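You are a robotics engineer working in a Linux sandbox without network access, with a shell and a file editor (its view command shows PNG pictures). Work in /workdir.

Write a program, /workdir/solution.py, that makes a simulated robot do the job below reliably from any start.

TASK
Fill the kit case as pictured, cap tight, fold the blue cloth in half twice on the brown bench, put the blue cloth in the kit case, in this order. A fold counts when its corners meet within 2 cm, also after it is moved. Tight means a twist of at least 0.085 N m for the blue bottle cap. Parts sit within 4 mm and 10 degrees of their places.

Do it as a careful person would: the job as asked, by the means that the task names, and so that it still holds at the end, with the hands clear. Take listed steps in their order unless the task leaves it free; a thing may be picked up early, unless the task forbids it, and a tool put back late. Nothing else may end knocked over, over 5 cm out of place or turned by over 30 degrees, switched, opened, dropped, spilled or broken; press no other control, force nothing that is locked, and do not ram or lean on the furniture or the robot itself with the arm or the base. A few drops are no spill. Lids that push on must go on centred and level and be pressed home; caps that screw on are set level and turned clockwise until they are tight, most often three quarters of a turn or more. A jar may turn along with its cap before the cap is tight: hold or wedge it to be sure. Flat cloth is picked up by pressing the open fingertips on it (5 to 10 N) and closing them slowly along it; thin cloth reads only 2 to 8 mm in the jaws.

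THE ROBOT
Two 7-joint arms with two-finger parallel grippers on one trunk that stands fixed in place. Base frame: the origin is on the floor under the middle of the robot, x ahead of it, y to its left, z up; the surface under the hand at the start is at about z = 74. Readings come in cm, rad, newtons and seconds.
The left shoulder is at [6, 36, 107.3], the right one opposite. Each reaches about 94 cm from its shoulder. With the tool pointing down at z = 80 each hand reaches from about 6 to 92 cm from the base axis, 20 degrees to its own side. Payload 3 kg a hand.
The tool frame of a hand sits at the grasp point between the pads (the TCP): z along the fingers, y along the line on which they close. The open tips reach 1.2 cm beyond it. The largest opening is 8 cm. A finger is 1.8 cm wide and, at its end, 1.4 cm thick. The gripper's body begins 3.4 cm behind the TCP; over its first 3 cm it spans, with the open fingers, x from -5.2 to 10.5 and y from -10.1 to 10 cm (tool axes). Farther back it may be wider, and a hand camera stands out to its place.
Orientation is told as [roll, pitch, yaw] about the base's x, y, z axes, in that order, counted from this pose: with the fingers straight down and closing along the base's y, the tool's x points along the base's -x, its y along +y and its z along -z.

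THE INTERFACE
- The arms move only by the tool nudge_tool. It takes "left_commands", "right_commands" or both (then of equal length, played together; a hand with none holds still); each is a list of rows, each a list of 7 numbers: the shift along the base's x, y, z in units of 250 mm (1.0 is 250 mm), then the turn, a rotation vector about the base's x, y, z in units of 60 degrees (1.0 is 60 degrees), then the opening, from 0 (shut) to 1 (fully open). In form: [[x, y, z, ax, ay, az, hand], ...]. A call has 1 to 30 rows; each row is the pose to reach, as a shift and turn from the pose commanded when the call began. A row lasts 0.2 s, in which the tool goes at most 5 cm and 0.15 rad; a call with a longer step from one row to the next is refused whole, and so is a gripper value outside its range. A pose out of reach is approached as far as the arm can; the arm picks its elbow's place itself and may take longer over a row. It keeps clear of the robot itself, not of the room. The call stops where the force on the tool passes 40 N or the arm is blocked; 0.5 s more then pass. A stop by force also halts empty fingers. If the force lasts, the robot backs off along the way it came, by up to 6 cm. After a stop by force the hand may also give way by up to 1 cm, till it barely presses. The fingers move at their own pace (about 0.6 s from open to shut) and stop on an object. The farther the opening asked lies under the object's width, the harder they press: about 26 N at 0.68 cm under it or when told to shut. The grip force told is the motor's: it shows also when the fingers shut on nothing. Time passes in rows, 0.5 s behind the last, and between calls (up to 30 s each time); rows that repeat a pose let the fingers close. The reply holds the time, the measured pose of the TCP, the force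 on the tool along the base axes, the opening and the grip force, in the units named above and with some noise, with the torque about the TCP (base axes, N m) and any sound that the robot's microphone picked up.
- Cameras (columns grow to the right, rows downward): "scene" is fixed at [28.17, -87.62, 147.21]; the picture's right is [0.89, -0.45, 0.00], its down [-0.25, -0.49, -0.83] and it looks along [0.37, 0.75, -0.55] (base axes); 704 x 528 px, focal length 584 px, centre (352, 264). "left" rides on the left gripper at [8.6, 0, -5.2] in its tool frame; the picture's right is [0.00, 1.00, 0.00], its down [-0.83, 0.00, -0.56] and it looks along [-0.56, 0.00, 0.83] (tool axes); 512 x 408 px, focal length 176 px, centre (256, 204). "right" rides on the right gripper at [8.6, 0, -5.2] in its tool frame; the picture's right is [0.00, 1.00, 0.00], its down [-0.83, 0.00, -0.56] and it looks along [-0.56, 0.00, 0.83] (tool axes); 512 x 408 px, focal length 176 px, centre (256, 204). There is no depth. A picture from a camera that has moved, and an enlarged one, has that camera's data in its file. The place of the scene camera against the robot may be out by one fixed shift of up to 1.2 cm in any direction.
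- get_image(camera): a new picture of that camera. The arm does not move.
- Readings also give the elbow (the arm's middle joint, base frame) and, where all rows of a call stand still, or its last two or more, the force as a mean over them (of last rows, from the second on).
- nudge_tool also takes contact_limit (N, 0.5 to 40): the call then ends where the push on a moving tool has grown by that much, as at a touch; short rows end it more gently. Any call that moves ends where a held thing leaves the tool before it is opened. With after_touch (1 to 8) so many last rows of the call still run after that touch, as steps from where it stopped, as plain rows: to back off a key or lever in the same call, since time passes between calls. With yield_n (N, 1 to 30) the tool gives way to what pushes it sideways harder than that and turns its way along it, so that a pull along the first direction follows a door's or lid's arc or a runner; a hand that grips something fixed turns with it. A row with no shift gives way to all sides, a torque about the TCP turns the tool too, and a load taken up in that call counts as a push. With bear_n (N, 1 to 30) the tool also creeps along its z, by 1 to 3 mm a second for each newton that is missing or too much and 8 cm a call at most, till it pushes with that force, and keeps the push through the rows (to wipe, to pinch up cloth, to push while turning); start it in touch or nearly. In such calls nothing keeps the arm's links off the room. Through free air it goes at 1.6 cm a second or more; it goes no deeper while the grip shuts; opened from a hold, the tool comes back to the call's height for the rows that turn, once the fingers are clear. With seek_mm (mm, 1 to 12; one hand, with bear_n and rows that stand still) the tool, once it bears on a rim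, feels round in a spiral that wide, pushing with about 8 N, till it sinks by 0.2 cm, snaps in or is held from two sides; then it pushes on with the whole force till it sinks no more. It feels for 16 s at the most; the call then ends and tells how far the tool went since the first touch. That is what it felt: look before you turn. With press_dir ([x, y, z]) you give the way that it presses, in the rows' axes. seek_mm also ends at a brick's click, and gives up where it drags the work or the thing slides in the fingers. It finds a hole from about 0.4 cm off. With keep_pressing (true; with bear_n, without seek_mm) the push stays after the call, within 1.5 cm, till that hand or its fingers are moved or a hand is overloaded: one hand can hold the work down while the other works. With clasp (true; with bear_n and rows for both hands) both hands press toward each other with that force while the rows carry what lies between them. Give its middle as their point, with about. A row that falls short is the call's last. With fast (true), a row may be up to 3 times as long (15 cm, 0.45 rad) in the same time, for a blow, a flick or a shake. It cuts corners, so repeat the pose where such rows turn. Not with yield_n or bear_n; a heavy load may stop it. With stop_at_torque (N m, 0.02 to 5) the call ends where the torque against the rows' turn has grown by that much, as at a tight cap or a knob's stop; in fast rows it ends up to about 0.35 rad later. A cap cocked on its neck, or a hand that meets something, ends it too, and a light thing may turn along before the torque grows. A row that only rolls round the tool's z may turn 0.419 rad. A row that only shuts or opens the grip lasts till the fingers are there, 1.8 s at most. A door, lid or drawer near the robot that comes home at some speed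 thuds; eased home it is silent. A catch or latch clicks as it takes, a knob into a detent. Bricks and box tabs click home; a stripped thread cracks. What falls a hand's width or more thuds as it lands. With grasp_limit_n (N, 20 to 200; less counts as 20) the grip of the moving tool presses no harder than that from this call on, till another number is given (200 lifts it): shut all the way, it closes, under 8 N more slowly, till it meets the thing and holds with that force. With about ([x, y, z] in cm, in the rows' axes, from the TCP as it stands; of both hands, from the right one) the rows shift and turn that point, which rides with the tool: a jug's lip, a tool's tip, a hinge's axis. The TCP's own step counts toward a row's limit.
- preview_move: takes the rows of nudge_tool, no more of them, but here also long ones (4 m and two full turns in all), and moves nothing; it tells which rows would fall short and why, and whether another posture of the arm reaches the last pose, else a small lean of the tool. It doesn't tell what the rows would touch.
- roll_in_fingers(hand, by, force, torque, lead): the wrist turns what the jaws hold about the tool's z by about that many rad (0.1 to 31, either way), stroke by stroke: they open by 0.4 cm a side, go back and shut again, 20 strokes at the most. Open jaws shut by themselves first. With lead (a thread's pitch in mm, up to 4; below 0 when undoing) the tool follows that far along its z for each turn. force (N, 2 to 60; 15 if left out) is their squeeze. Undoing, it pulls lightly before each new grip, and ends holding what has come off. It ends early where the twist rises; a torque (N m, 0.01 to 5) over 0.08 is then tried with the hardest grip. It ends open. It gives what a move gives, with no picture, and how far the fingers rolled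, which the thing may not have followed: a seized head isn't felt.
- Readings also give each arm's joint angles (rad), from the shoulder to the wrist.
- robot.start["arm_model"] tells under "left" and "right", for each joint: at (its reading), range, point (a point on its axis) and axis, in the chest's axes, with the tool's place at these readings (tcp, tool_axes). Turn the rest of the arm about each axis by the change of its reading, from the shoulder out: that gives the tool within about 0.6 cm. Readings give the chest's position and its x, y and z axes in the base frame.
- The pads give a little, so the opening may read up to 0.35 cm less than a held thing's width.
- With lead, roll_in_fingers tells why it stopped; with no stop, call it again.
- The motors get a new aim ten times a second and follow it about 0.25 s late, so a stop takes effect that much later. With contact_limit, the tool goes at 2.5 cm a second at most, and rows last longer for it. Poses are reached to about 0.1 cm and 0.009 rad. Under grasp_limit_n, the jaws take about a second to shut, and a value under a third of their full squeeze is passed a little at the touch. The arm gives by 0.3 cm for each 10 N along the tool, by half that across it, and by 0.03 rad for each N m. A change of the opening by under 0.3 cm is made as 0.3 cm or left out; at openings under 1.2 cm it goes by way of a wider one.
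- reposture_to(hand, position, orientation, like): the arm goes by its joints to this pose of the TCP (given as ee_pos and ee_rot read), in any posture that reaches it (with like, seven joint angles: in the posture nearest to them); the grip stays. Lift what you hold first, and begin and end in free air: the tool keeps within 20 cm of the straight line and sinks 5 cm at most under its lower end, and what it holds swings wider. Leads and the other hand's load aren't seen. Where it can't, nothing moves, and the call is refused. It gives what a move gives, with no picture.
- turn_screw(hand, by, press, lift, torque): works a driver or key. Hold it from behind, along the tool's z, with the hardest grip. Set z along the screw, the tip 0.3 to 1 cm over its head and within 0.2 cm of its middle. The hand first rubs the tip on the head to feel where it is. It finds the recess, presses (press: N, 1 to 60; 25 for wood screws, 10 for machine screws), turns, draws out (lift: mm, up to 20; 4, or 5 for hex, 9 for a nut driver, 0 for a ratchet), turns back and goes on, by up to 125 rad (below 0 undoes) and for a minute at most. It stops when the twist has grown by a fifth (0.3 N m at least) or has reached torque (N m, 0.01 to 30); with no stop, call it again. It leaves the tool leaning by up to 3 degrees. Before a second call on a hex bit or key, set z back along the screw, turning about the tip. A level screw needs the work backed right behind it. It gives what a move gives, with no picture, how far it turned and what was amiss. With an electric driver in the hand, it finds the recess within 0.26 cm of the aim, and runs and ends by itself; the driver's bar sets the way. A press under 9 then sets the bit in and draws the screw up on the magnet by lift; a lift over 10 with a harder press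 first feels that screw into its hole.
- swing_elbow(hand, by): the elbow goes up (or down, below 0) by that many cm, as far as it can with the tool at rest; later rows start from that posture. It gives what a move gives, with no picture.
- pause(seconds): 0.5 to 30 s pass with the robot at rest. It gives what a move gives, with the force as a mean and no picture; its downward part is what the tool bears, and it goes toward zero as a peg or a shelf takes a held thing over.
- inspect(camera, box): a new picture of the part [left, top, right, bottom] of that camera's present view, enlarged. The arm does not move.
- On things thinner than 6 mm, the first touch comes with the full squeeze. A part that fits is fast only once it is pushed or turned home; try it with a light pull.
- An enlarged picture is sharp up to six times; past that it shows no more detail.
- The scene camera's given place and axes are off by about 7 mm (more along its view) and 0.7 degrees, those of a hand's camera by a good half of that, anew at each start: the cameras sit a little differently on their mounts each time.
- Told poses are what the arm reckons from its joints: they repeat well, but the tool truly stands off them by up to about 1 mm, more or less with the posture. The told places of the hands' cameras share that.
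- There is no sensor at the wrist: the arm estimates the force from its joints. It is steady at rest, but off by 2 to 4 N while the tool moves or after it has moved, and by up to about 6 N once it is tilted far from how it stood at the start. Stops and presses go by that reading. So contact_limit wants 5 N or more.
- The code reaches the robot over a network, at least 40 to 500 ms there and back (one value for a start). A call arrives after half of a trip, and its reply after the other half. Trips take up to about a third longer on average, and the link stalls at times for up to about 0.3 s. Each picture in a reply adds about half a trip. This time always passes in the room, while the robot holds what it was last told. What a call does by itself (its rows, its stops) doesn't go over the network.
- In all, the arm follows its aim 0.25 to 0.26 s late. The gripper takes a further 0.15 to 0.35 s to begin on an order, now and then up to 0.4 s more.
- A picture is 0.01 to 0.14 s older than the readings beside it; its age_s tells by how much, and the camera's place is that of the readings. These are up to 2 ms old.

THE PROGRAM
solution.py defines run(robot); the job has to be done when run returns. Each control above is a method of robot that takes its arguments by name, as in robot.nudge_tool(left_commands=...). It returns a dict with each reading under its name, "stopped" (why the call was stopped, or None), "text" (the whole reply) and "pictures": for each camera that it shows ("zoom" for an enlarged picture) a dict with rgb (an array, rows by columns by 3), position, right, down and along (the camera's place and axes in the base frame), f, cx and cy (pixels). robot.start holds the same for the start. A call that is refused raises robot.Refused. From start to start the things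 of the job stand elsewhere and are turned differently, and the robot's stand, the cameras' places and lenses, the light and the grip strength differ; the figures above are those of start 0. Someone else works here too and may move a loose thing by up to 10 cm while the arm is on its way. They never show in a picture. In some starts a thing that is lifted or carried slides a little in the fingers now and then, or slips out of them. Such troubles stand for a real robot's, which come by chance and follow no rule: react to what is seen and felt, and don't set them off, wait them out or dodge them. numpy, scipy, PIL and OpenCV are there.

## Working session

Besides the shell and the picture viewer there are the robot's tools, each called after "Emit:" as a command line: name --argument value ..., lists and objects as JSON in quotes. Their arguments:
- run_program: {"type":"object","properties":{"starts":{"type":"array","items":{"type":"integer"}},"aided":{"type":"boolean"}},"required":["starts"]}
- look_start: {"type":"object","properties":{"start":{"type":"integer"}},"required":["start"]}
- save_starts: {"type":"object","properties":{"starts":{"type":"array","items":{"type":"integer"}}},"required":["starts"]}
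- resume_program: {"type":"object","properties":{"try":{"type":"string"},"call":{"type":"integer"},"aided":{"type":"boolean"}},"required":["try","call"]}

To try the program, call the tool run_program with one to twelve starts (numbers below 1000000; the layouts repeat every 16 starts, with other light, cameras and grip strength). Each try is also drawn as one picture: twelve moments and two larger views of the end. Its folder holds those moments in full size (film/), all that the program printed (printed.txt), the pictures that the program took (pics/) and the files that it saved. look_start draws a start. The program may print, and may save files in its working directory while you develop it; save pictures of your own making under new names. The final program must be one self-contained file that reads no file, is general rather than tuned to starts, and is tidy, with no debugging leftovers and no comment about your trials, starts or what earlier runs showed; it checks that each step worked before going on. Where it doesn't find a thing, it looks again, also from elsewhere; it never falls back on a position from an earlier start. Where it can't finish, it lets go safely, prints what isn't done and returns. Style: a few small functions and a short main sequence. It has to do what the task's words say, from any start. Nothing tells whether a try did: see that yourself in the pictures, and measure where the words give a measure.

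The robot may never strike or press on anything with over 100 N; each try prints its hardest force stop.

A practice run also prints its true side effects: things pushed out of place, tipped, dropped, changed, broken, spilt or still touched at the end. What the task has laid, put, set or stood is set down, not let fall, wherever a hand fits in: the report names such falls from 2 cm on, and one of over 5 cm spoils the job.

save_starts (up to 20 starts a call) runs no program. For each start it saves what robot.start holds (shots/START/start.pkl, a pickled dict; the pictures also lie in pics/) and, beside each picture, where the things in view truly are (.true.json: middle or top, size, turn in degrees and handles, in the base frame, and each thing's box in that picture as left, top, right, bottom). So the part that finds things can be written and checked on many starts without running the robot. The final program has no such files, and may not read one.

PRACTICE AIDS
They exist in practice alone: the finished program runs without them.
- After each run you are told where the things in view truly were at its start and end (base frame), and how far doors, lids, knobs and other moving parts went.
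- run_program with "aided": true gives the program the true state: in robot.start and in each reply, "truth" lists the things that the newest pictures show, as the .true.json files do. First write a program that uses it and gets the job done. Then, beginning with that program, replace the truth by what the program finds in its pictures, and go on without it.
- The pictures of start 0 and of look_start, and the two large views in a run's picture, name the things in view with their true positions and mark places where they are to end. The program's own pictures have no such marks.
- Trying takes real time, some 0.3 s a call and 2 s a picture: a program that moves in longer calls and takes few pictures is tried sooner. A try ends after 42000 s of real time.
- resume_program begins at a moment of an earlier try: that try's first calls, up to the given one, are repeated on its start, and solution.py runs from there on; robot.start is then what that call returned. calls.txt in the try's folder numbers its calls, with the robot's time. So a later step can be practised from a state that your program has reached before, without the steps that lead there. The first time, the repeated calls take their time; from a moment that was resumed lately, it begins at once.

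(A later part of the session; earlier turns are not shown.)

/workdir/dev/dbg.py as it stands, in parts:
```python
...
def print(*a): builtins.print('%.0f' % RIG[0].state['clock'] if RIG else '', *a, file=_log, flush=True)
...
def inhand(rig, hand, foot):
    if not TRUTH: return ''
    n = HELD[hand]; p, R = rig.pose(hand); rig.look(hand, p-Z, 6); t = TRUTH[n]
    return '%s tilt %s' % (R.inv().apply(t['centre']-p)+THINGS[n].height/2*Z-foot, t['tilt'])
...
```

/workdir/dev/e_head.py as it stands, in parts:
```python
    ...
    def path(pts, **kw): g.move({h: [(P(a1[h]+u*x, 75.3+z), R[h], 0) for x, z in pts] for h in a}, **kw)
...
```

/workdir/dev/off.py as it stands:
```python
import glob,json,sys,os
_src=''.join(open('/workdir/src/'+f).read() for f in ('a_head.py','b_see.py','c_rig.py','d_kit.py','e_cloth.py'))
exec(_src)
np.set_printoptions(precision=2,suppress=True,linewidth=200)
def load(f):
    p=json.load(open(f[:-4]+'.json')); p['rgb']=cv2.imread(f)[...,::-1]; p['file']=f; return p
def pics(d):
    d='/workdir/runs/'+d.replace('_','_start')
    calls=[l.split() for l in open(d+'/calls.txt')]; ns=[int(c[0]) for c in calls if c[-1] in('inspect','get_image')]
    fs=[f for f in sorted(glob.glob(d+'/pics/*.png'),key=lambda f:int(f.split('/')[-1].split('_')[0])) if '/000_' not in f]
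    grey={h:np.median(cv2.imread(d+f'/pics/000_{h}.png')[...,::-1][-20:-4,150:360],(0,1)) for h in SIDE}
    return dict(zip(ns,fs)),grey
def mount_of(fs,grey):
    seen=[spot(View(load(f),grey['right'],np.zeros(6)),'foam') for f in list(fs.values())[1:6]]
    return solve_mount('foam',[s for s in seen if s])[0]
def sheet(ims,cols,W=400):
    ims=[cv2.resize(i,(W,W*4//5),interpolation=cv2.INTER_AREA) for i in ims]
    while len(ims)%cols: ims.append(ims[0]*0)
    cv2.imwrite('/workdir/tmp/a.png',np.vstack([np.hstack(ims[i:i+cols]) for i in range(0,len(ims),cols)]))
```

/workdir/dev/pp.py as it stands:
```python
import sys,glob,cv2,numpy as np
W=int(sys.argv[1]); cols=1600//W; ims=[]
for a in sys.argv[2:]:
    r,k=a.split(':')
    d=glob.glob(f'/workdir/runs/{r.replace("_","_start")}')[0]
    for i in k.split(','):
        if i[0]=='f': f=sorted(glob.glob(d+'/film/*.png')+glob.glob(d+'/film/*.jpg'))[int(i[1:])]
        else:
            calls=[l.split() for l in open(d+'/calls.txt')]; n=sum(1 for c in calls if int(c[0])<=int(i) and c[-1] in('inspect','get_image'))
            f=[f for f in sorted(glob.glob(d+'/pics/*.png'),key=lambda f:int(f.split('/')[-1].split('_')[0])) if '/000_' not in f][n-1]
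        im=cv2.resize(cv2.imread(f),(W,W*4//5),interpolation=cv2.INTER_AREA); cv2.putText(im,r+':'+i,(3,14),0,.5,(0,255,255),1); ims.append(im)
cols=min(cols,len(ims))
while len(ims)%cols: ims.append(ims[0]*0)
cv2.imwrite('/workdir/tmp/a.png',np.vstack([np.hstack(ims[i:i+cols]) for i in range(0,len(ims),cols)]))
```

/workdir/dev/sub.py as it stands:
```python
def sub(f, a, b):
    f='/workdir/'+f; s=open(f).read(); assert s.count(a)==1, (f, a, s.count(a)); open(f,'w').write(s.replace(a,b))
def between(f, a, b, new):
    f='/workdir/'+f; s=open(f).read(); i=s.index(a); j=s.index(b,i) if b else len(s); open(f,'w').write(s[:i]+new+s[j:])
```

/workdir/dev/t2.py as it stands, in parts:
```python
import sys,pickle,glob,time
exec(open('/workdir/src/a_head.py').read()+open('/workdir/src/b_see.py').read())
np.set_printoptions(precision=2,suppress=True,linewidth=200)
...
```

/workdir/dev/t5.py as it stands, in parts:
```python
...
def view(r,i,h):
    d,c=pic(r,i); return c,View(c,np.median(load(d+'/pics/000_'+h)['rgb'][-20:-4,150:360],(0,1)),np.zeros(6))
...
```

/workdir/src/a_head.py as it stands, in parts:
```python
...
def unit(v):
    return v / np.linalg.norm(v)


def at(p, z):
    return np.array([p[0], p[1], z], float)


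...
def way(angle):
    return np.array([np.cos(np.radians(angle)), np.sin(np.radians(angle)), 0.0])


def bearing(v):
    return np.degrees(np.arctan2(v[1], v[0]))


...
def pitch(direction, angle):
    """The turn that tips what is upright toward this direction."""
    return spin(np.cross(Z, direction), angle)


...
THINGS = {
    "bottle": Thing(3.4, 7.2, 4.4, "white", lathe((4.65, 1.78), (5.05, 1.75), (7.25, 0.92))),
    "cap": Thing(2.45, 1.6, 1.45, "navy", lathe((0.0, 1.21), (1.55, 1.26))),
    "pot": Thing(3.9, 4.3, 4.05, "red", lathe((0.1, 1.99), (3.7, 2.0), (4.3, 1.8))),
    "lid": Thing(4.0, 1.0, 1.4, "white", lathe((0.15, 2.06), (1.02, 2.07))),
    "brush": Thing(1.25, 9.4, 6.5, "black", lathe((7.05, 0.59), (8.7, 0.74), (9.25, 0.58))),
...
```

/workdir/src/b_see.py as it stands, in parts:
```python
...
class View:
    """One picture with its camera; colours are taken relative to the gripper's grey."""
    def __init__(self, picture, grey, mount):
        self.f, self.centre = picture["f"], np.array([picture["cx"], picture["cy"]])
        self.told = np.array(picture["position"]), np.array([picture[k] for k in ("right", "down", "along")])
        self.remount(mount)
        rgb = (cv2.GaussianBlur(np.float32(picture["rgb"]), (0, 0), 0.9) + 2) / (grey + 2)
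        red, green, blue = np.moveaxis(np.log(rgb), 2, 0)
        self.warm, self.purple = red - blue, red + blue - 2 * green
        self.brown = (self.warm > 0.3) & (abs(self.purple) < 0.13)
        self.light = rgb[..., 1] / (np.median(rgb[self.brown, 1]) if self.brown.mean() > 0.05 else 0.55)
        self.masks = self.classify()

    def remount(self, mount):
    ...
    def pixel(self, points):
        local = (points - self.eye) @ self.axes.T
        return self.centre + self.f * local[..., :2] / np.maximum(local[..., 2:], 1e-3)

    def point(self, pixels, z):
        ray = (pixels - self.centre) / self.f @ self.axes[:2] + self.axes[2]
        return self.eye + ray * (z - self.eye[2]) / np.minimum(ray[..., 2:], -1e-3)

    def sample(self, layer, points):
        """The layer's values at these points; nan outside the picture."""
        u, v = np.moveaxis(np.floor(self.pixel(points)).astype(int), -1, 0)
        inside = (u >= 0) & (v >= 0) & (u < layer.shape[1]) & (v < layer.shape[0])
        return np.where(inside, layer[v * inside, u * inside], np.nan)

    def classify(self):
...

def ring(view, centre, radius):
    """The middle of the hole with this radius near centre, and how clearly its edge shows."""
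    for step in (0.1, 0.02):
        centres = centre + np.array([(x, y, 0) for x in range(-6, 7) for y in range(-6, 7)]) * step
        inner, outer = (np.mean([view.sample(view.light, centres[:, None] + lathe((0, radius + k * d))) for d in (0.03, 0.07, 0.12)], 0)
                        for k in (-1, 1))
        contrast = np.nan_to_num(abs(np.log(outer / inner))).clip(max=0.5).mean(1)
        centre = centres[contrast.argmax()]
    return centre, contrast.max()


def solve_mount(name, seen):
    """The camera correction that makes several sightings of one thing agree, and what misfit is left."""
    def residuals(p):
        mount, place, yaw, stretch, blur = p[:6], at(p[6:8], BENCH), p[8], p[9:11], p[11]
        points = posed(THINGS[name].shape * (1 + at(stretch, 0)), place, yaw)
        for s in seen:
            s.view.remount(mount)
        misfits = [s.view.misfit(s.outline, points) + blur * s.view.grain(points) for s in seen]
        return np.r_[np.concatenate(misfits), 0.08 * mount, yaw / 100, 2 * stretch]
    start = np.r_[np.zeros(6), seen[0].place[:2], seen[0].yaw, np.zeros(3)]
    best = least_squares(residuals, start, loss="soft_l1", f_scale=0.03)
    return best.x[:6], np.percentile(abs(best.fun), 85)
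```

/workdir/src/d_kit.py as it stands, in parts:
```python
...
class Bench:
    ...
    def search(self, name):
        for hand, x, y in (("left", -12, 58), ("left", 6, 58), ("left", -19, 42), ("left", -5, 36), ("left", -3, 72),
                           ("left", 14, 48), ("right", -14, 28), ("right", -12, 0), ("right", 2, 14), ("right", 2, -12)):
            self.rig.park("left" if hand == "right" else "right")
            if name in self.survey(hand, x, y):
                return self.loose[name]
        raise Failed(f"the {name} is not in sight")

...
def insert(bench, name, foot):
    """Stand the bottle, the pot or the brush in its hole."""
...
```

```bash
cd /workdir; for s in 6 9 19; do echo == $s; cut -c1-200 runs/051_start$s/log.txt | grep -v 'locate.*\] [-0-9]* $'; done; echo; grep -h -i -E 'fell|drop|tipped|pushed' runs/034_start{209,215,216}/printed.txt runs/051_start{3,9}/printed.txt | head; python3 dev/pp.py 400 051_3:368,383,386 051_6:f6,f7,f8
```

```text
== 6
98   inhand [ 0.06 -0.11  0.07] tilt 0
103   seat [78.89] [ 0.04 -0.16  0.06]
143   inhand [-0.02 -0.03  0.05] tilt 0
242   aside [83.01 83.04 83.04 83.05 83.03 83.04 83.08 83.03 83.06 83.06 83.05 83.06 83.05 83.06 83.06 83.06 83.04] bottle [54.5, -25.6, 78.0] tilt 0 yaw 124.0 {'bottle': array([ 54.35, -25.6 ,  74.4 
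255   inhand [ 0.    0.   -0.04] tilt 0
264 Trying again: the cap does not go home.
316   inhand [-0.1   0.02 -0.06] tilt 1
320   seat [82.17] [ 0.07 -0.06  0.  ]
413   inhand [-0.06  0.02  0.02] tilt 0
417   seat [78.5] [ 0.05 -0.02  0.04]
462 STOP #227 stopped in row 5 (left hand): the force on the tool passed its limit at 40 N (the readings are from after the stop); the commanded
505   inhand [-0.13 -0.05 -0.02] tilt 0
508   seat [79.57] [0.05 0.06 0.01]
508   #245 heard: snap
592   inhand [-0.09 -0.06  0.02] tilt 0
683   seat [83.32 83.3  83.31 83.3  83.29 83.3  83.31 83.28 83.32 83.29 83.29 83.28 83.28 83.3  80.89] [ 0.26  0.11 -0.02]
716   shut #364 right 0.0
734   shut #372 right 0.24
752   shut #379 left 0.21
771 f1err [-0.4  0.2  0. ] [-0.4  0.7  0.1]
778   #390 left hand out of reach, approached as far as the arm can: row 12 (row 12: joint 1 at its end (1 is at the shoulder); short by 2.1 cm and 0.122 rad)
781   #392 left hand out of reach, approached as far as the arm can: row 1 (row 1: joint 1 at its end (1 is at the shoulder); short by 4.2 cm and 0.122 rad)
784   #393 left hand out of reach, approached as far as the arm can: row 1 (row 1: joint 1 at its end (1 is at the shoulder); short by 2.4 cm and 0.0 rad)
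785   #394 left hand out of reach, approached as far as the arm can: row 10 (row 10: joint 1 at its end (1 is at the shoulder); short by 0.3 cm and 0.0 rad)
788 Not done: the fingers cannot get at the cloth
== 9
108   inhand [-0.04  0.01  0.02] tilt 0
113   seat [78.81] [0.04 0.03 0.02]
188   inhand [-0.01 -0.01  0.02] tilt 0
196   seat [83.01 82.14] [-0.03  0.04 -0.03]
246   tight False [ 64.86 -25.32  81.51]
266   tight False [ 64.68 -25.37  81.48]
318 Trying again: the pot is not in the fingers.
367 Not done: the pot is not in sight
== 19
110   inhand [-0.04  0.05  0.05] tilt 1
114   seat [78.92] [0.07 0.06 0.02]
197   inhand [0.02 0.06 0.  ] tilt 0
216   seat [83.08 83.08 83.07 82.2 ] [-0.06  0.05 -0.01]
267 STOP #126 stopped in row 2 (right hand): the force on the tool passed its limit at 43 N (the readings are from after the stop); the commande
346   inhand [-0.04  0.05 -0.04] tilt 0
350   seat [78.48] [-0.05  0.05 -0.02]
434   inhand [-0.09  0.06 -0.04] tilt 0
437   seat [79.51] [ 0.07  0.09 -0.  ]
437   #199 heard: snap
511   inhand [-0.04 -0.01  0.02] tilt 0
608   aside [83.36 83.36 83.36 83.36 83.35 83.35 83.34 83.35 83.32 83.35 83.35 83.34 83.34 83.33 83.24 83.34 83.35] bottle [59.5, -20.4, 78.0] tilt 0 yaw 88.0 {'bottle': array([ 59.43, -20.41,  74.4 ]
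621   inhand [ 0.03  0.04 -0.  ] tilt 0
628 Trying again: the brush does not go home.
674   inhand [-0.02  0.05  0.04] tilt 0
763   aside [83.24 83.2  83.2  83.21 83.22 83.22 83.22 83.22 83.21 83.23 83.18 83.22 83.19 83.21 83.11 83.21 83.2 ] bottle [59.5, -20.4, 78.0] tilt 0 yaw 88.0 {'bottle': array([ 59.43, -20.41,  74.4 ]
776   inhand [ 0.02  0.02 -0.06] tilt 1
783 Trying again: the brush does not go home.
829   inhand [ 0.04  0.02 -0.02] tilt 1
855   seat [83.24 83.32 83.31 83.33 80.93] [ 0.16  0.01 -0.01]
885   shut #478 right 0.22
902   shut #485 left 0.2
920 f1err [-0.2  0.2  0. ] [0.  0.6 0.2]
942   shut #502 left 0.32
965 fold2 x -0.2  3.0  0.6  y  0.6  0.1 -1.4  z 0.0 1.5 3.8 top 3.9 [15.6 15.7] SP 4.4
989   shut #519 right 0.36
1006 case  x -1.0  0.2 -0.5  y  0.3  0.0 -1.4  z 0.0 1.0 0.9 top 4.7 [15.2 15. ] SP 2.0
```

```bash
cd /workdir; grep -l seek_mm runs/*/solution.py | cut -d/ -f2 | cut -d_ -f1 | uniq | tr '\n' ' '; echo; grep -h -E 'seek_mm=' runs/*/solution.py | sort | uniq -c | cut -c1-200; grep -E -i 'felt|seek|sank' runs/*/log.txt runs/*/printed.txt | cut -c1-230 | head -40
```

```text
034 035 036 037 038 039 040 041 042 043 044 045 046 047 048 049 050 051 052 053 054 055 056 057 058 059 060 061 
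      8         rig.go("right", rows=3, bear_n=10, seek_mm=6)
runs/034_start213/log.txt:412 STOP #231 stopped in row 3 (right hand): it sank and bears again, or is held from two sides; the commanded pose is now the measured one
runs/034_start213/log.txt:412   #231 stopped in row 3 (right hand): it sank and bears again, or is held from two sides; the commanded pose is now the measured one
runs/034_start220/log.txt:389 STOP #209 stopped in row 3 (right hand): it sank and bears again, or is held from two sides; the commanded pose is now the measured one
runs/034_start220/log.txt:389   #209 stopped in row 3 (right hand): it sank and bears again, or is held from two sides; the commanded pose is now the measured one
```

```bash
cd /workdir; grep -B12 -A12 'seek_mm=6' runs/034_start213/solution.py; for s in 209 213 220; do echo == $s; grep -A8 'right brush' runs/034_start$s/log.txt | cut -c1-180; done; echo; for d in runs/03[5-9]* runs/04* runs/051*; do grep -A3 'right brush' $d/log.txt | grep -E 'seat|aside' | awk -v d=$d '{print d, gsub(/8[0-9]\./,"")}' ; done 2>/dev/null| tr '\n' ';'
```

```text
    """Draw back from a press till the hand barely touches."""
    rig.go("right", rig.aim["right"][0] + 0.033 * max(rig.state["right_contact_force"][2], 0) * Z)
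    rig.sync("right")


def seat(rig, foot, place, yaw, depth):
    """Set the held part into or onto what is at place, where it sinks by depth. True if it did."""
    bring(rig, "right", foot, place, yaw)
    home = place[2] + foot[2] - depth
    for _ in range(2):
        if lower(rig, "right", home - 0.5) < home + depth / 2:
            return True
        rig.go("right", rows=3, bear_n=10, seek_mm=6)
        unload(rig)
    return lower(rig, "right", home - 0.5) < home + depth / 2


def pack(bench, name):
    """Stand the bottle, the pot or the brush in its hole."""
    rig = bench.rig
    for _ in range(3):
        foot = fetch(bench, name)
        bench.measure_case()
        yaw = bench.foam.yaw + 90
        hole = at(bench.foam.place + HOLES[name] * way(yaw), BENCH + THINGS["foam"].height)
== 209
524 locate #272 right brush [-0.21 -0.26] 60 room 2.5
548   inhand [-0.26  0.11  0.63] tilt 1 w 1.19
589   seat False [ 0.02 -1.23  2.48]
589   #293 heard: thud, thud, thud
634 Not done: the brush is not in sight
== 213
388 locate #215 right brush [-0.06 -0.37] 60 room 2.5
410   inhand [-0.34  0.02 -0.01] tilt 1 w 1.22
412 STOP #231 stopped in row 3 (right hand): it sank and bears again, or is held from two sides; the commanded pose is now the measured one
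412   #231 stopped in row 3 (right hand): it sank and bears again, or is held from two sides; the commanded pose is now the measured one
425   seat True [-0.   -0.55 -0.14]
428   left brush [64.5, -39.0, 79.1] tilt 1 yaw 104.0
== 220
345 locate #190 right brush [-0.17 -0.19] 60 room 2.5
368   inhand [-0.27  0.01  0.07] tilt 0 w 1.22
389 STOP #209 stopped in row 3 (right hand): it sank and bears again, or is held from two sides; the commanded pose is now the measured one
389   #209 stopped in row 3 (right hand): it sank and bears again, or is held from two sides; the commanded pose is now the measured one
408   seat True [ 0.09 -0.44 -0.51]
411   left brush [59.5, -43.9, 79.1] tilt 0 yaw 105.0

runs/035_start209 3;runs/035_start211 3;runs/035_start214 5;runs/035_start216 11;runs/035_start218 3;runs/051_start11 1;runs/051_start13 3;runs/051_start19 18;runs/051_start19 18;runs/051_start19 5;runs/051_start3 17;runs/051_start3 1;runs/051_start6 15;runs/051_start7 5;runs/051_start8 5;
```

```bash
cd /workdir; cat runs/051_start3/pics/000_right.json; echo; cat > /tmp/s.py <<'EOF'
import glob,pickle,numpy as np
from scipy.spatial.transform import Rotation as R
np.set_printoptions(precision=3,suppress=True)
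for f in sorted(glob.glob('shots/*/start.pkl'))[:6]:
    s=pickle.load(open(f,'rb')); p=s['pictures']['right']; r=R.from_euler('xyz',s['right_ee_rot'])*R.from_euler('y',np.pi)
    print(f, r.inv().apply(np.array(p['position'])-s['right_ee_pos']), r.inv().apply(p['along']), p['f'],p['cx'],p['cy'])
EOF
python3 /tmp/s.py; grep -c inhand runs/03[4-9]*/log.txt runs/04*/log.txt runs/051*/log.txt | grep -v ':0' | cut -d/ -f2 | tr '\n' ' '
```

```text
{"position": [32.32, -4.48, 109.91], "right": [-0.0003, 1.0, -0.0009], "down": [0.8276, 0.0008, 0.5614], "along": [0.5614, -0.0006, -0.8276], "f": 175.7, "cx": 256.0, "cy": 204.0, "age_s": 0.039}
shots/0/start.pkl [ 8.52   0.11  -5.197] [-0.563  0.001  0.827] 175.7 256.0 204.0
shots/1/start.pkl [ 8.52  0.07 -5.19] [-0.562 -0.001  0.827] 175.7 256.0 204.0
shots/10/start.pkl [ 8.48  0.13 -5.19] [-0.562  0.     0.827] 175.7 256.0 204.0
shots/11/start.pkl [ 8.52  0.12 -5.17] [-0.562 -0.     0.827] 175.7 256.0 204.0
shots/12/start.pkl [ 8.47  0.12 -5.13] [-0.562 -0.     0.827] 175.7 256.0 204.0
shots/13/start.pkl [ 8.48  0.1  -5.15] [-0.562  0.     0.827] 175.7 256.0 204.0
034_start209 034_start211 034_start213 034_start214 034_start215 034_start216 034_start220 035_start209 035_start211 035_start214 035_start215 035_start216 035_start218 051_start11 051_start13 051_start19 051_start3 051_start6 051_start7 051_start8 051_start9 
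```

```bash
cd /workdir/dev; cat > o2.py <<'EOF'
from off import *
import re,pickle
S=[]
for d in sorted(glob.glob('/workdir/runs/051_*')+glob.glob('/workdir/runs/035_*')):
    s=int(d.split('start')[1]); fs,grey=pics(d[14:17]+f'_{s}')
    try: m=mount_of(fs,grey)
    except Exception as e: print(d,'no mount'); continue
    T={int(l.split()[0]):float(l.split()[1]) for l in open(d+'/calls.txt')}
    for l in open(d+'/log.txt'):
        g=re.search(r'locate #(\d+) (\w+) (\w+)',l)
        if g: name=g.group(3)
        g=re.search(r'(\d+) +inhand \[([^\]]*)\] tilt (\d+)',l)
        if g:
            n=min(fs,key=lambda n:abs(T[n]-int(g.group(1))))
            S.append(dict(tag=f'{d[14:17]}_{s}:{n}',name=name,f=fs[n],grey=grey['right'],m=m,err=np.array(g.group(2).split(),float),tilt=int(g.group(3))))
pickle.dump(S,open('/workdir/tmp/inhand.pkl','wb')); print(len(S))
ims=[]
for name,col in (('bottle','blue'),('cap','navy'),('pot','red'),('lid','white'),('brush','orange')):
    seen=set()
    for s in S:
        if s['name']==name and s['tag'].split(':')[0] not in seen and len(seen)<8:
            seen.add(s['tag'].split(':')[0]); p=load(s['f']); v=View(p,s['grey'],s['m']); im=p['rgb'][...,::-1].copy()
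            c=cv2.findContours(cv2.morphologyEx(np.uint8(v.masks[col]),cv2.MORPH_OPEN,np.ones((5,5))),cv2.RETR_LIST,cv2.CHAIN_APPROX_NONE)[0]
            cv2.drawContours(im,c,-1,(0,255,0),3); ims.append(im)
sheet(ims,8,220)
EOF
python3 o2.py
```

```text
76
```

View /workdir/tmp/a.png

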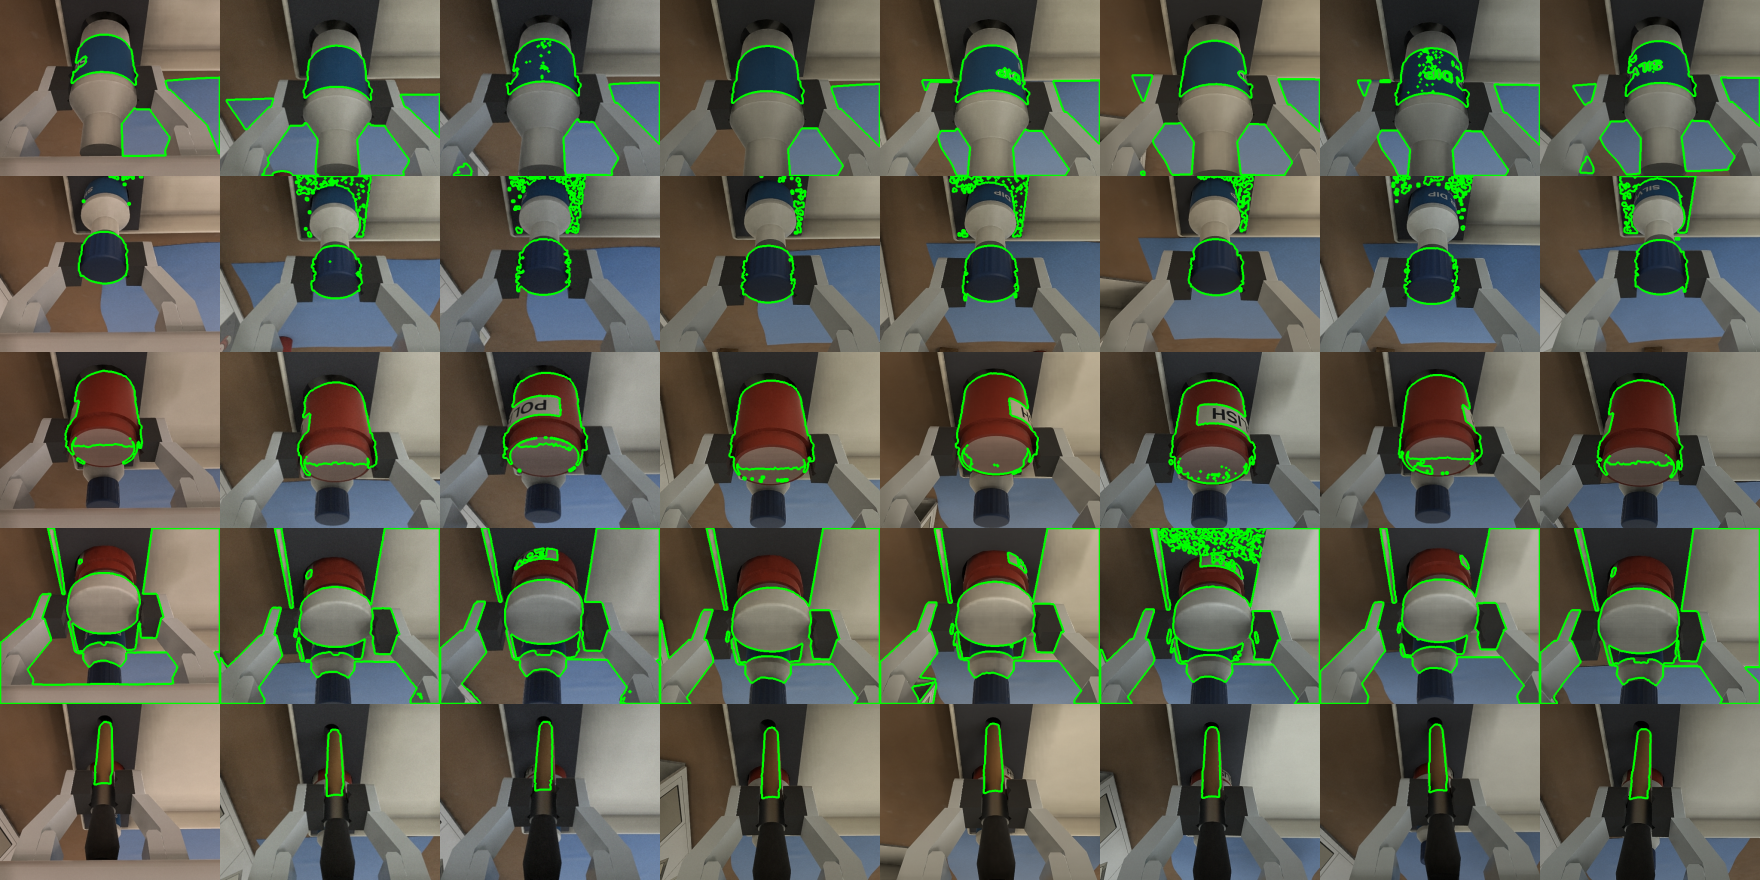

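```bash
cd /workdir/dev; cat > o3.py <<'EOF'
from off import *
import pickle
S=pickle.load(open('/workdir/tmp/inhand.pkl','rb'))
CAM=np.array([[0,1,0],[-.827,0,-.562],[-.562,0,.827]])
def tool(v):
    R=Rotation.from_matrix(v.told[1].T@CAM); return v.told[0]-R.apply((8.5,.11,-5.17)),R
H={'bottle':[(0,1.7,0),(1.2,1.7,0),(4.5,1.7,0),(7.2,.85,180)],'cap':[(0,1.22,0),(1.6,1.22,180)],'pot':[(0,1.95,0),(3.65,1.95,0),(4.3,1.7,0),(4.3,1.75,180)],'lid':[(0,2,0),(1,2,180)],'brush':[(0,.5,0),(5.6,.55,0)]}
for name,hs in H.items():
    out=[]
    for s in S:
        if s['name']!=name or s['tilt']>2 or not s['tag'].startswith('051'): continue
        p=load(s['f']); v=View(p,s['grey'],s['m']); P,R=tool(v)
        L=np.log(cv2.GaussianBlur(np.float32(p['rgb']),(0,0),.9)+5)
        row=[]
        for z,r,side in hs:
            A=np.array([way(side+a) for a in range(-60,61,6)])
            g=np.array([(dz,dr,y) for dz in np.arange(-.35,.36,.025) for dr in (0,) for y in np.arange(-.15,.16,.025)])
            def smp(d):
                pts=(r+g[:,1,None,None]+d)*A+np.c_[0*g[:,0],g[:,2],THINGS[name].grip-z-g[:,0]][:,None]
                pts=P+pts@R.as_matrix().T
                return np.stack([v.sample(L[...,c],pts) for c in range(3)],-1)
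            c=np.nan_to_num(np.abs(sum(smp(d)-smp(-d) for d in (.02,.05,.09))/3).mean(-1)).clip(max=.8).mean(1)
            row.append([z+g[c.argmax(),0],g[c.argmax(),2],c.max()])
        out.append(row)
    out=np.array(out); print(name,len(out))
    for k,h in enumerate(hs): print('  ',h,'z',out[:,k,0],'y',out[:,k,1].round(2),'c %.2f'%out[:,k,2].mean())
EOF
python3 o3.py
```

```text
bottle 8
   (0, 1.7, 0) z [ 0.35  0.2   0.1   0.15  0.18  0.25 -0.07  0.23] y [ 0.1  -0.   -0.03  0.05  0.05 -0.03  0.05 -0.03] c 0.70
   (1.2, 1.7, 0) z [1.55 1.55 1.55 1.55 1.55 1.55 1.55 1.55] y [-0.1  -0.15 -0.15 -0.12 -0.15 -0.12  0.02  0.15] c 0.25
   (4.5, 1.7, 0) z [4.68 4.62 4.58 4.55 4.58 4.6  4.4  4.62] y [ 0.1  -0.03 -0.08 -0.05  0.05  0.02  0.02 -0.03] c 0.73
   (7.2, 0.85, 180) z [6.85 7.05 6.85 6.85 6.85 7.2  6.85 6.85] y [-0.05 -0.15 -0.15  0.15  0.15  0.15 -0.15 -0.15] c 0.06
cap 10
   (0, 1.22, 0) z [-0.05  0.18  0.03  0.03  0.08  0.1   0.13  0.15  0.    0.1 ] y [ 0.15 -0.05 -0.03 -0.    0.02  0.05  0.02  0.02  0.02 -0.03] c 0.38
   (1.6, 1.22, 180) z [1.75 1.7  1.65 1.6  1.68 1.65 1.68 1.75 1.6  1.65] y [ 0.1  -0.03 -0.03 -0.    0.05  0.05  0.07 -0.    0.02 -0.03] c 0.57
pot 7
   (0, 1.95, 0) z [0.08 0.08 0.05 0.15 0.15 0.1  0.03] y [ 0.1  -0.03 -0.05 -0.    0.02 -0.03  0.05] c 0.58
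   (3.65, 1.95, 0) z [3.38 3.62 3.6  3.65 3.42 3.45 3.55] y [ 0.15  0.02 -0.   -0.   -0.   -0.08  0.02] c 0.38
   (4.3, 1.7, 0) z [4.4  4.4  4.43 4.45 4.48 4.45 4.38] y [ 0.07 -0.05 -0.03 -0.03  0.05  0.05  0.02] c 0.50
   (4.3, 1.75, 180) z [4.35 4.35 4.43 4.4  4.43 4.35 4.3 ] y [ 0.1  -0.03 -0.05 -0.03  0.02 -0.    0.12] c 0.41
lid 7
   (0, 2, 0) z [ 0.   -0.02  0.08  0.3   0.05  0.05 -0.1 ] y [ 0.1  -0.03 -0.05 -0.    0.05 -0.    0.02] c 0.71
   (1, 2, 180) z [1.   0.98 1.18 1.23 1.13 1.15 1.  ] y [ 0.07 -0.   -0.    0.02  0.05  0.02  0.05] c 0.72
brush 13
   (0, 0.5, 0) z [-0.2   0.05 -0.07 -0.02  0.08  0.1  -0.07 -0.07  0.05 -0.12 -0.25 -0.22 -0.07] y [ 0.1   0.02 -0.   -0.   -0.03 -0.   -0.    0.07  0.05 -0.    0.02  0.07  0.05] c 0.56
   (5.6, 0.55, 0) z [5.95 5.62 5.8  5.93 5.7  5.78 5.78 5.9  5.95 5.9  5.95 5.95 5.95] y [-0.03  0.15 -0.15 -0.05 -0.12 -0.03 -0.15 -0.15 -0.03 -0.12 -0.08 -0.15 -0.1 ] c 0.24
```

```bash
cd /workdir/dev; sed -i "s/^H=.*/H={'bottle':[(0.1,1.7,0),(1.9,1.72,0),(4.6,1.72,0)],'brush':[(0,.5,0),(6.05,.57,0),(7,.6,0)]}/" o3.py; python3 o3.py; python3 pp.py 800 051_3:435,245
```

```text
bottle 8
   (0.1, 1.7, 0) z [ 0.35  0.2   0.1   0.15  0.18  0.25 -0.07  0.23] y [ 0.1  -0.   -0.03  0.05  0.05 -0.03  0.05 -0.03] c 0.70
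   (1.9, 1.72, 0) z [1.95 1.85 1.75 1.78 1.83 1.85 1.6  1.85] y [ 0.1  -0.   -0.05 -0.    0.05  0.02  0.02 -0.03] c 0.63
   (4.6, 1.72, 0) z [4.7  4.62 4.6  4.58 4.6  4.62 4.42 4.65] y [ 0.1  -0.03 -0.08 -0.05  0.05  0.02  0.02 -0.03] c 0.72
brush 13
   (0, 0.5, 0) z [-0.2   0.05 -0.07 -0.02  0.08  0.1  -0.07 -0.07  0.05 -0.12 -0.25 -0.22 -0.07] y [ 0.1   0.02 -0.   -0.   -0.03 -0.   -0.    0.07  0.05 -0.    0.02  0.07  0.05] c 0.56
   (6.05, 0.57, 0) z [6.   6.1  6.1  6.08 6.2  6.23 6.   5.9  5.97 5.92 6.03 6.08 5.97] y [-0.   -0.15 -0.15 -0.15 -0.1  -0.1  -0.15 -0.15 -0.03 -0.12 -0.08 -0.1  -0.12] c 0.27
   (7, 0.6, 0) z [7.23 7.3  7.28 7.3  7.35 6.7  7.28 7.18 7.2  7.18 7.25 7.33 7.23] y [ 0.15  0.02  0.05  0.05  0.15  0.1   0.02  0.05 -0.05  0.07  0.07  0.07  0.07] c 0.44
```

View /workdir/tmp/a.png

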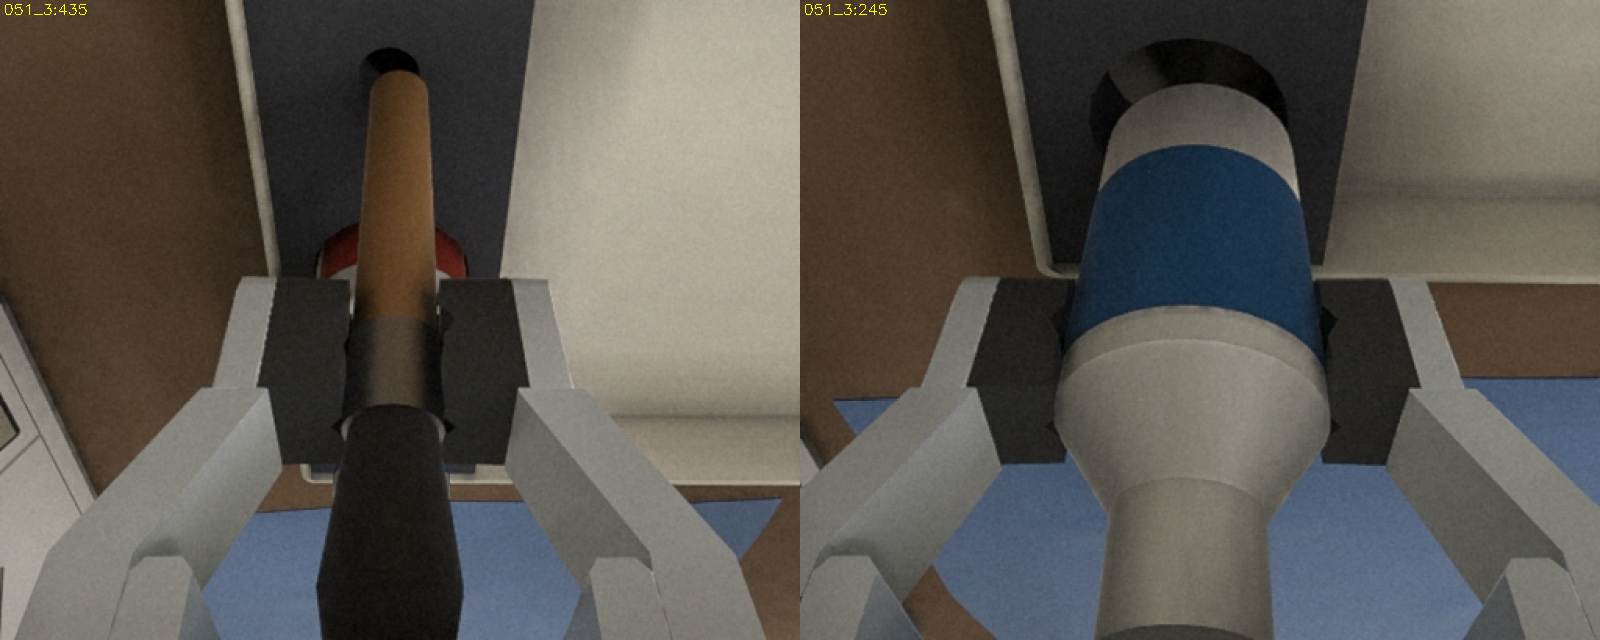

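```bash
cd /workdir/dev; cat > /tmp/e1.py <<'EOF'
import sys; sys.path.insert(0,'/workdir/dev')
from sub import *
open('/workdir/src/a_head.py','a').write('''# Half circles that show from the side: (height, radius, 0 for the near half or 180 for the far one, colour within).
EDGES = {"bottle": ((0.1, 1.7, 0, "white"), (1.77, 1.72, 0, "blue"), (4.55, 1.72, 0, "white")),
         "cap": ((0.03, 1.22, 0, "navy"), (1.62, 1.22, 180, "navy")),
         "pot": ((0.05, 1.95, 0, "red"), (3.55, 1.95, 0, "red"), (4.37, 1.7, 0, "red"), (4.33, 1.75, 180, "red")),
         "lid": ((0.0, 2.0, 0, "white"), (1.03, 2.0, 180, "white")),
         "brush": ((0.0, 0.5, 0, "orange"), (6.0, 0.57, 0, "black"), (7.2, 0.6, 0, "black"))}
''')
sub('src/b_see.py','''        self.masks = self.classify()
''','''        self.tone = np.log(self.light) + 0.5j * self.warm
        self.masks = self.classify()
''')
between('src/b_see.py','def ring(','def solve_mount','''def lattice(a, b, count=6):
    return np.array([i * a + j * b for i in range(-count, count + 1) for j in range(-count, count + 1)])


def match(view, edges, pivot, offsets, tilts=(0,)):
    """Of these offsets of a body's foot from the pivot, and tilts about it toward the camera, where its edges show best."""
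    toward, scores = bearing(view.eye - pivot), np.zeros((len(tilts), len(offsets)))
    for score, tilt in zip(scores, tilts):
        turn = pitch(way(toward), tilt)
        for height, radius, side, colour in edges:
            spokes = turn.apply([way(toward + side + a) for a in range(-72, 73, 8)])
            arcs = pivot + turn.apply(offsets + height * Z)[:, None] + radius * spokes
            step = sum(np.sign(d) * view.sample(view.tone, arcs + d * spokes) for d in (-0.1, -0.06, -0.02, 0.02, 0.06, 0.1)) / 3
            weight = 0.4 + 0.6 * (view.sample(view.masks[colour], arcs - 0.15 * spokes) == 1) if colour else 1
            score += (np.nan_to_num(np.tanh(2 * abs(step))) * weight).mean(1) / len(edges)
        score -= min(abs(tilt), 15) / 300
    i, j = np.unravel_index(scores.argmax(), scores.shape)
    return offsets[j], tilts[i], scores.max()


def see_seat(view, edges, place):
    """Where the upright thing with these edges stands near the place, and how clearly it shows."""
    for step, count in ((0.1, 12), (0.02, 6)):
        offset, _, score = match(view, edges, place, lattice(step * X, step * Y, count))
        place = place + offset
    return place, score


def see_held(view, name, grip, foot):
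    """Where the foot of the held part is, and how far the part has swung in the fingers toward the camera."""
    toward = unit(at(view.eye - grip, 0))
    offset, tilt, _ = match(view, EDGES[name], grip, foot - grip - np.outer(np.arange(-0.5, 3.5, 0.08), Z), range(-50, 51))
    offset, tilt, score = match(view, EDGES[name], grip, offset + lattice(0.02 * Z, 0.025 * np.cross(Z, toward)),
                            tilt + np.linspace(-2, 2, 13))
    seen = grip + pitch(toward, tilt).apply(offset)
    return view.point(view.pixel(seen), foot[2]) if abs(seen[2] - foot[2]) < 0.3 else seen, tilt, score


''')
EOF
python3 /tmp/e1.py; cat > o4.py <<'EOF'
from off import *
import pickle,time
S=pickle.load(open('/workdir/tmp/inhand.pkl','rb'))
CAM=np.array([[0,1,0],[-.827,0,-.562],[-.562,0,.827]])
def tool(v):
    R=Rotation.from_matrix(v.told[1].T@CAM); return v.told[0]-R.apply((8.5,.11,-5.17)),R
for name in EDGES:
    for s in S:
        if s['name']!=name or not s['tag'].startswith('051'): continue
        p=load(s['f']); v=View(p,s['grey'],s['m']); P,R=tool(v); f0=P+R.apply(THINGS[name].grip*Z); t=time.time()
        f,tilt,sc=see_held(v,name,P,f0)
        print(s['tag'],name,R.inv().apply(f-f0),'%.1f %.2f'%(tilt,sc),'true',s['err'],s['tilt'],'%.1fs'%(time.time()-t))
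EOF
python3 o4.py
```

```text
051_11:46 bottle [-0.2   0.13 -0.  ] 0.7 0.87 true [-0.08  0.01 -0.02] 0 0.4s
051_13:63 bottle [-0.06  0.03  0.  ] 0.3 0.88 true [ 0.    0.   -0.04] 0 0.4s
051_19:53 bottle [ 0.04 -0.07 -0.  ] -0.7 0.91 true [-0.04  0.05  0.05] 1 0.4s
051_3:50 bottle [-4.85 -0.04 -0.02] 47.7 0.42 true [-1.69 -0.04  0.92] 36 0.4s
051_3:165 bottle [0.26 0.   0.  ] -0.3 0.14 true [-2.3  -0.04  0.33] 57 0.4s
051_3:245 bottle [-0.02  0.03 -0.  ] 0.0 0.88 true [ 0.03 -0.07  0.1 ] 1 0.4s
051_6:44 bottle [-0.05  0.05 -0.  ] 0.0 0.89 true [ 0.06 -0.11  0.07] 0 0.4s
051_7:64 bottle [-0.12  0.05  0.  ] 0.7 0.88 true [-0.01  0.04  0.06] 1 0.4s
051_8:53 bottle [ 0.15  0.02 -0.  ] 0.0 0.89 true [ 0.11 -0.04 -0.04] 0 0.4s
051_9:55 bottle [-0.05  0.03 -0.  ] 0.0 0.89 true [-0.04  0.01  0.02] 0 0.4s
051_11:85 cap [-0.18  0.1  -0.  ] -1.7 0.71 true [ 0.02 -0.05 -0.01] 1 0.3s
051_13:83 cap [-0.09 -0.02 -0.  ] -2.7 0.77 true [-0.03 -0.   -0.07] 1 0.3s
051_19:92 cap [-0.02 -0.05 -0.  ] 1.0 0.81 true [0.02 0.06 0.  ] 0 0.3s
051_3:304 cap [ 0.01 -0.   -0.  ] 1.7 0.77 true [-0.08  0.01 -0.01] 0 0.3s
051_6:63 cap [-0.07  0.05  0.  ] 0.7 0.79 true [-0.02 -0.03  0.05] 0 0.3s
051_6:143 cap [-0.08  0.05  0.  ] 1.3 0.67 true [ 0.    0.   -0.04] 0 0.3s
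051_6:168 cap [-0.09  0.05  0.  ] -0.7 0.77 true [-0.1   0.02 -0.06] 1 0.3s
051_7:84 cap [-0.16 -0.    0.  ] 0.3 0.77 true [-0.02  0.04 -0.08] 0 0.3s
051_8:68 cap [0.01 0.05 0.  ] 1.7 0.77 true [ 0.05 -0.03 -0.02] 1 0.3s
051_9:93 cap [-0.04  0.    0.  ] -0.7 0.78 true [-0.01 -0.01  0.02] 0 0.3s
051_11:127 pot [-0.04  0.1  -0.  ] 0.0 0.75 true [-0.02 -0.05 -0.04] 0 0.5s
051_13:138 pot [-0.01 -0.02 -0.  ] -0.3 0.76 true [0.07 0.01 0.03] 0 0.5s
051_19:158 pot [-0.1  -0.03 -0.  ] 0.3 0.68 true [-0.04  0.05 -0.04] 0 0.5s
051_3:359 pot [-0.04  0.03 -0.  ] -0.7 0.75 true [-0.01  0.02  0.03] 0 0.5s
051_6:206 pot [-0.12  0.05  0.  ] 0.7 0.73 true [-0.06  0.02  0.02] 0 0.5s
051_7:130 pot [-0.09 -0.   -0.  ] -0.3 0.70 true [-0.06 -0.02 -0.03] 0 0.5s
051_8:103 pot [-0.04  0.02  0.  ] 0.3 0.73 true [0.11 0.   0.01] 1 0.5s
051_11:166 lid [0.02 0.07 0.  ] -0.7 0.88 true [-0.05 -0.05  0.02] 0 0.3s
051_13:177 lid [ 0.05 -0.03 -0.  ] 0.0 0.88 true [0.02 0.02 0.  ] 0 0.3s
051_19:197 lid [-0.17 -0.04  0.  ] 1.3 0.87 true [-0.09  0.06 -0.04] 0 0.3s
051_3:398 lid [-0.32 -0.    0.  ] -1.3 0.85 true [-0.14 -0.06 -0.12] 0 0.3s
051_6:243 lid [-0.09  0.05  0.  ] 0.3 0.88 true [-0.13 -0.05 -0.02] 0 0.3s
051_7:148 lid [-0.12  0.02  0.  ] 2.0 0.91 true [-0.05 -0.03 -0.02] 1 0.3s
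051_8:144 lid [ 0.07  0.02 -0.  ] 2.7 0.87 true [ 0.   -0.06 -0.03] 0 0.3s
051_11:206 brush [ 0.1   0.02 -0.  ] -1.0 0.64 true [-0.02 -0.01 -0.03] 0 0.4s
051_13:217 brush [-0.03  0.03  0.  ] -0.3 0.61 true [-0.1  -0.02 -0.05] 0 0.4s
051_19:234 brush [0.07 0.   0.  ] -1.0 0.65 true [-0.04 -0.01  0.02] 0 0.4s
051_19:320 brush [-0.    0.02 -0.  ] -0.7 0.42 true [ 0.03  0.04 -0.  ] 0 0.4s
051_19:343 brush [-0.02 -0.05  0.  ] -1.0 0.64 true [-0.02  0.05  0.04] 0 0.4s
051_19:422 brush [-0.13  0.07 -0.  ] -0.7 0.42 true [ 0.02  0.02 -0.06] 1 0.4s
051_19:445 brush [ 0.04  0.05 -0.  ] -0.7 0.63 true [ 0.04  0.02 -0.02] 1 0.4s
051_3:435 brush [0.07 0.08 0.  ] -0.7 0.62 true [-0.1   0.04  0.03] 1 0.4s
051_3:520 brush [-0.03 -0.03 -0.  ] 0.0 0.42 true [-0.1  -0.02 -0.04] 0 0.4s
051_3:545 brush [ 0.11 -0.05 -0.  ] -0.7 0.60 true [0.08 0.01 0.02] 1 0.4s
051_6:282 brush [ 0.19  0.   -0.  ] -2.0 0.57 true [-0.09 -0.06  0.02] 0 0.4s
051_7:186 brush [ 0.16  0.08 -0.  ] -2.0 0.62 true [-0.09  0.02  0.01] 0 0.4s
051_8:180 brush [ 0.09  0.1  -0.  ] -0.7 0.61 true [ 0.09 -0.01  0.06] 1 0.4s
```

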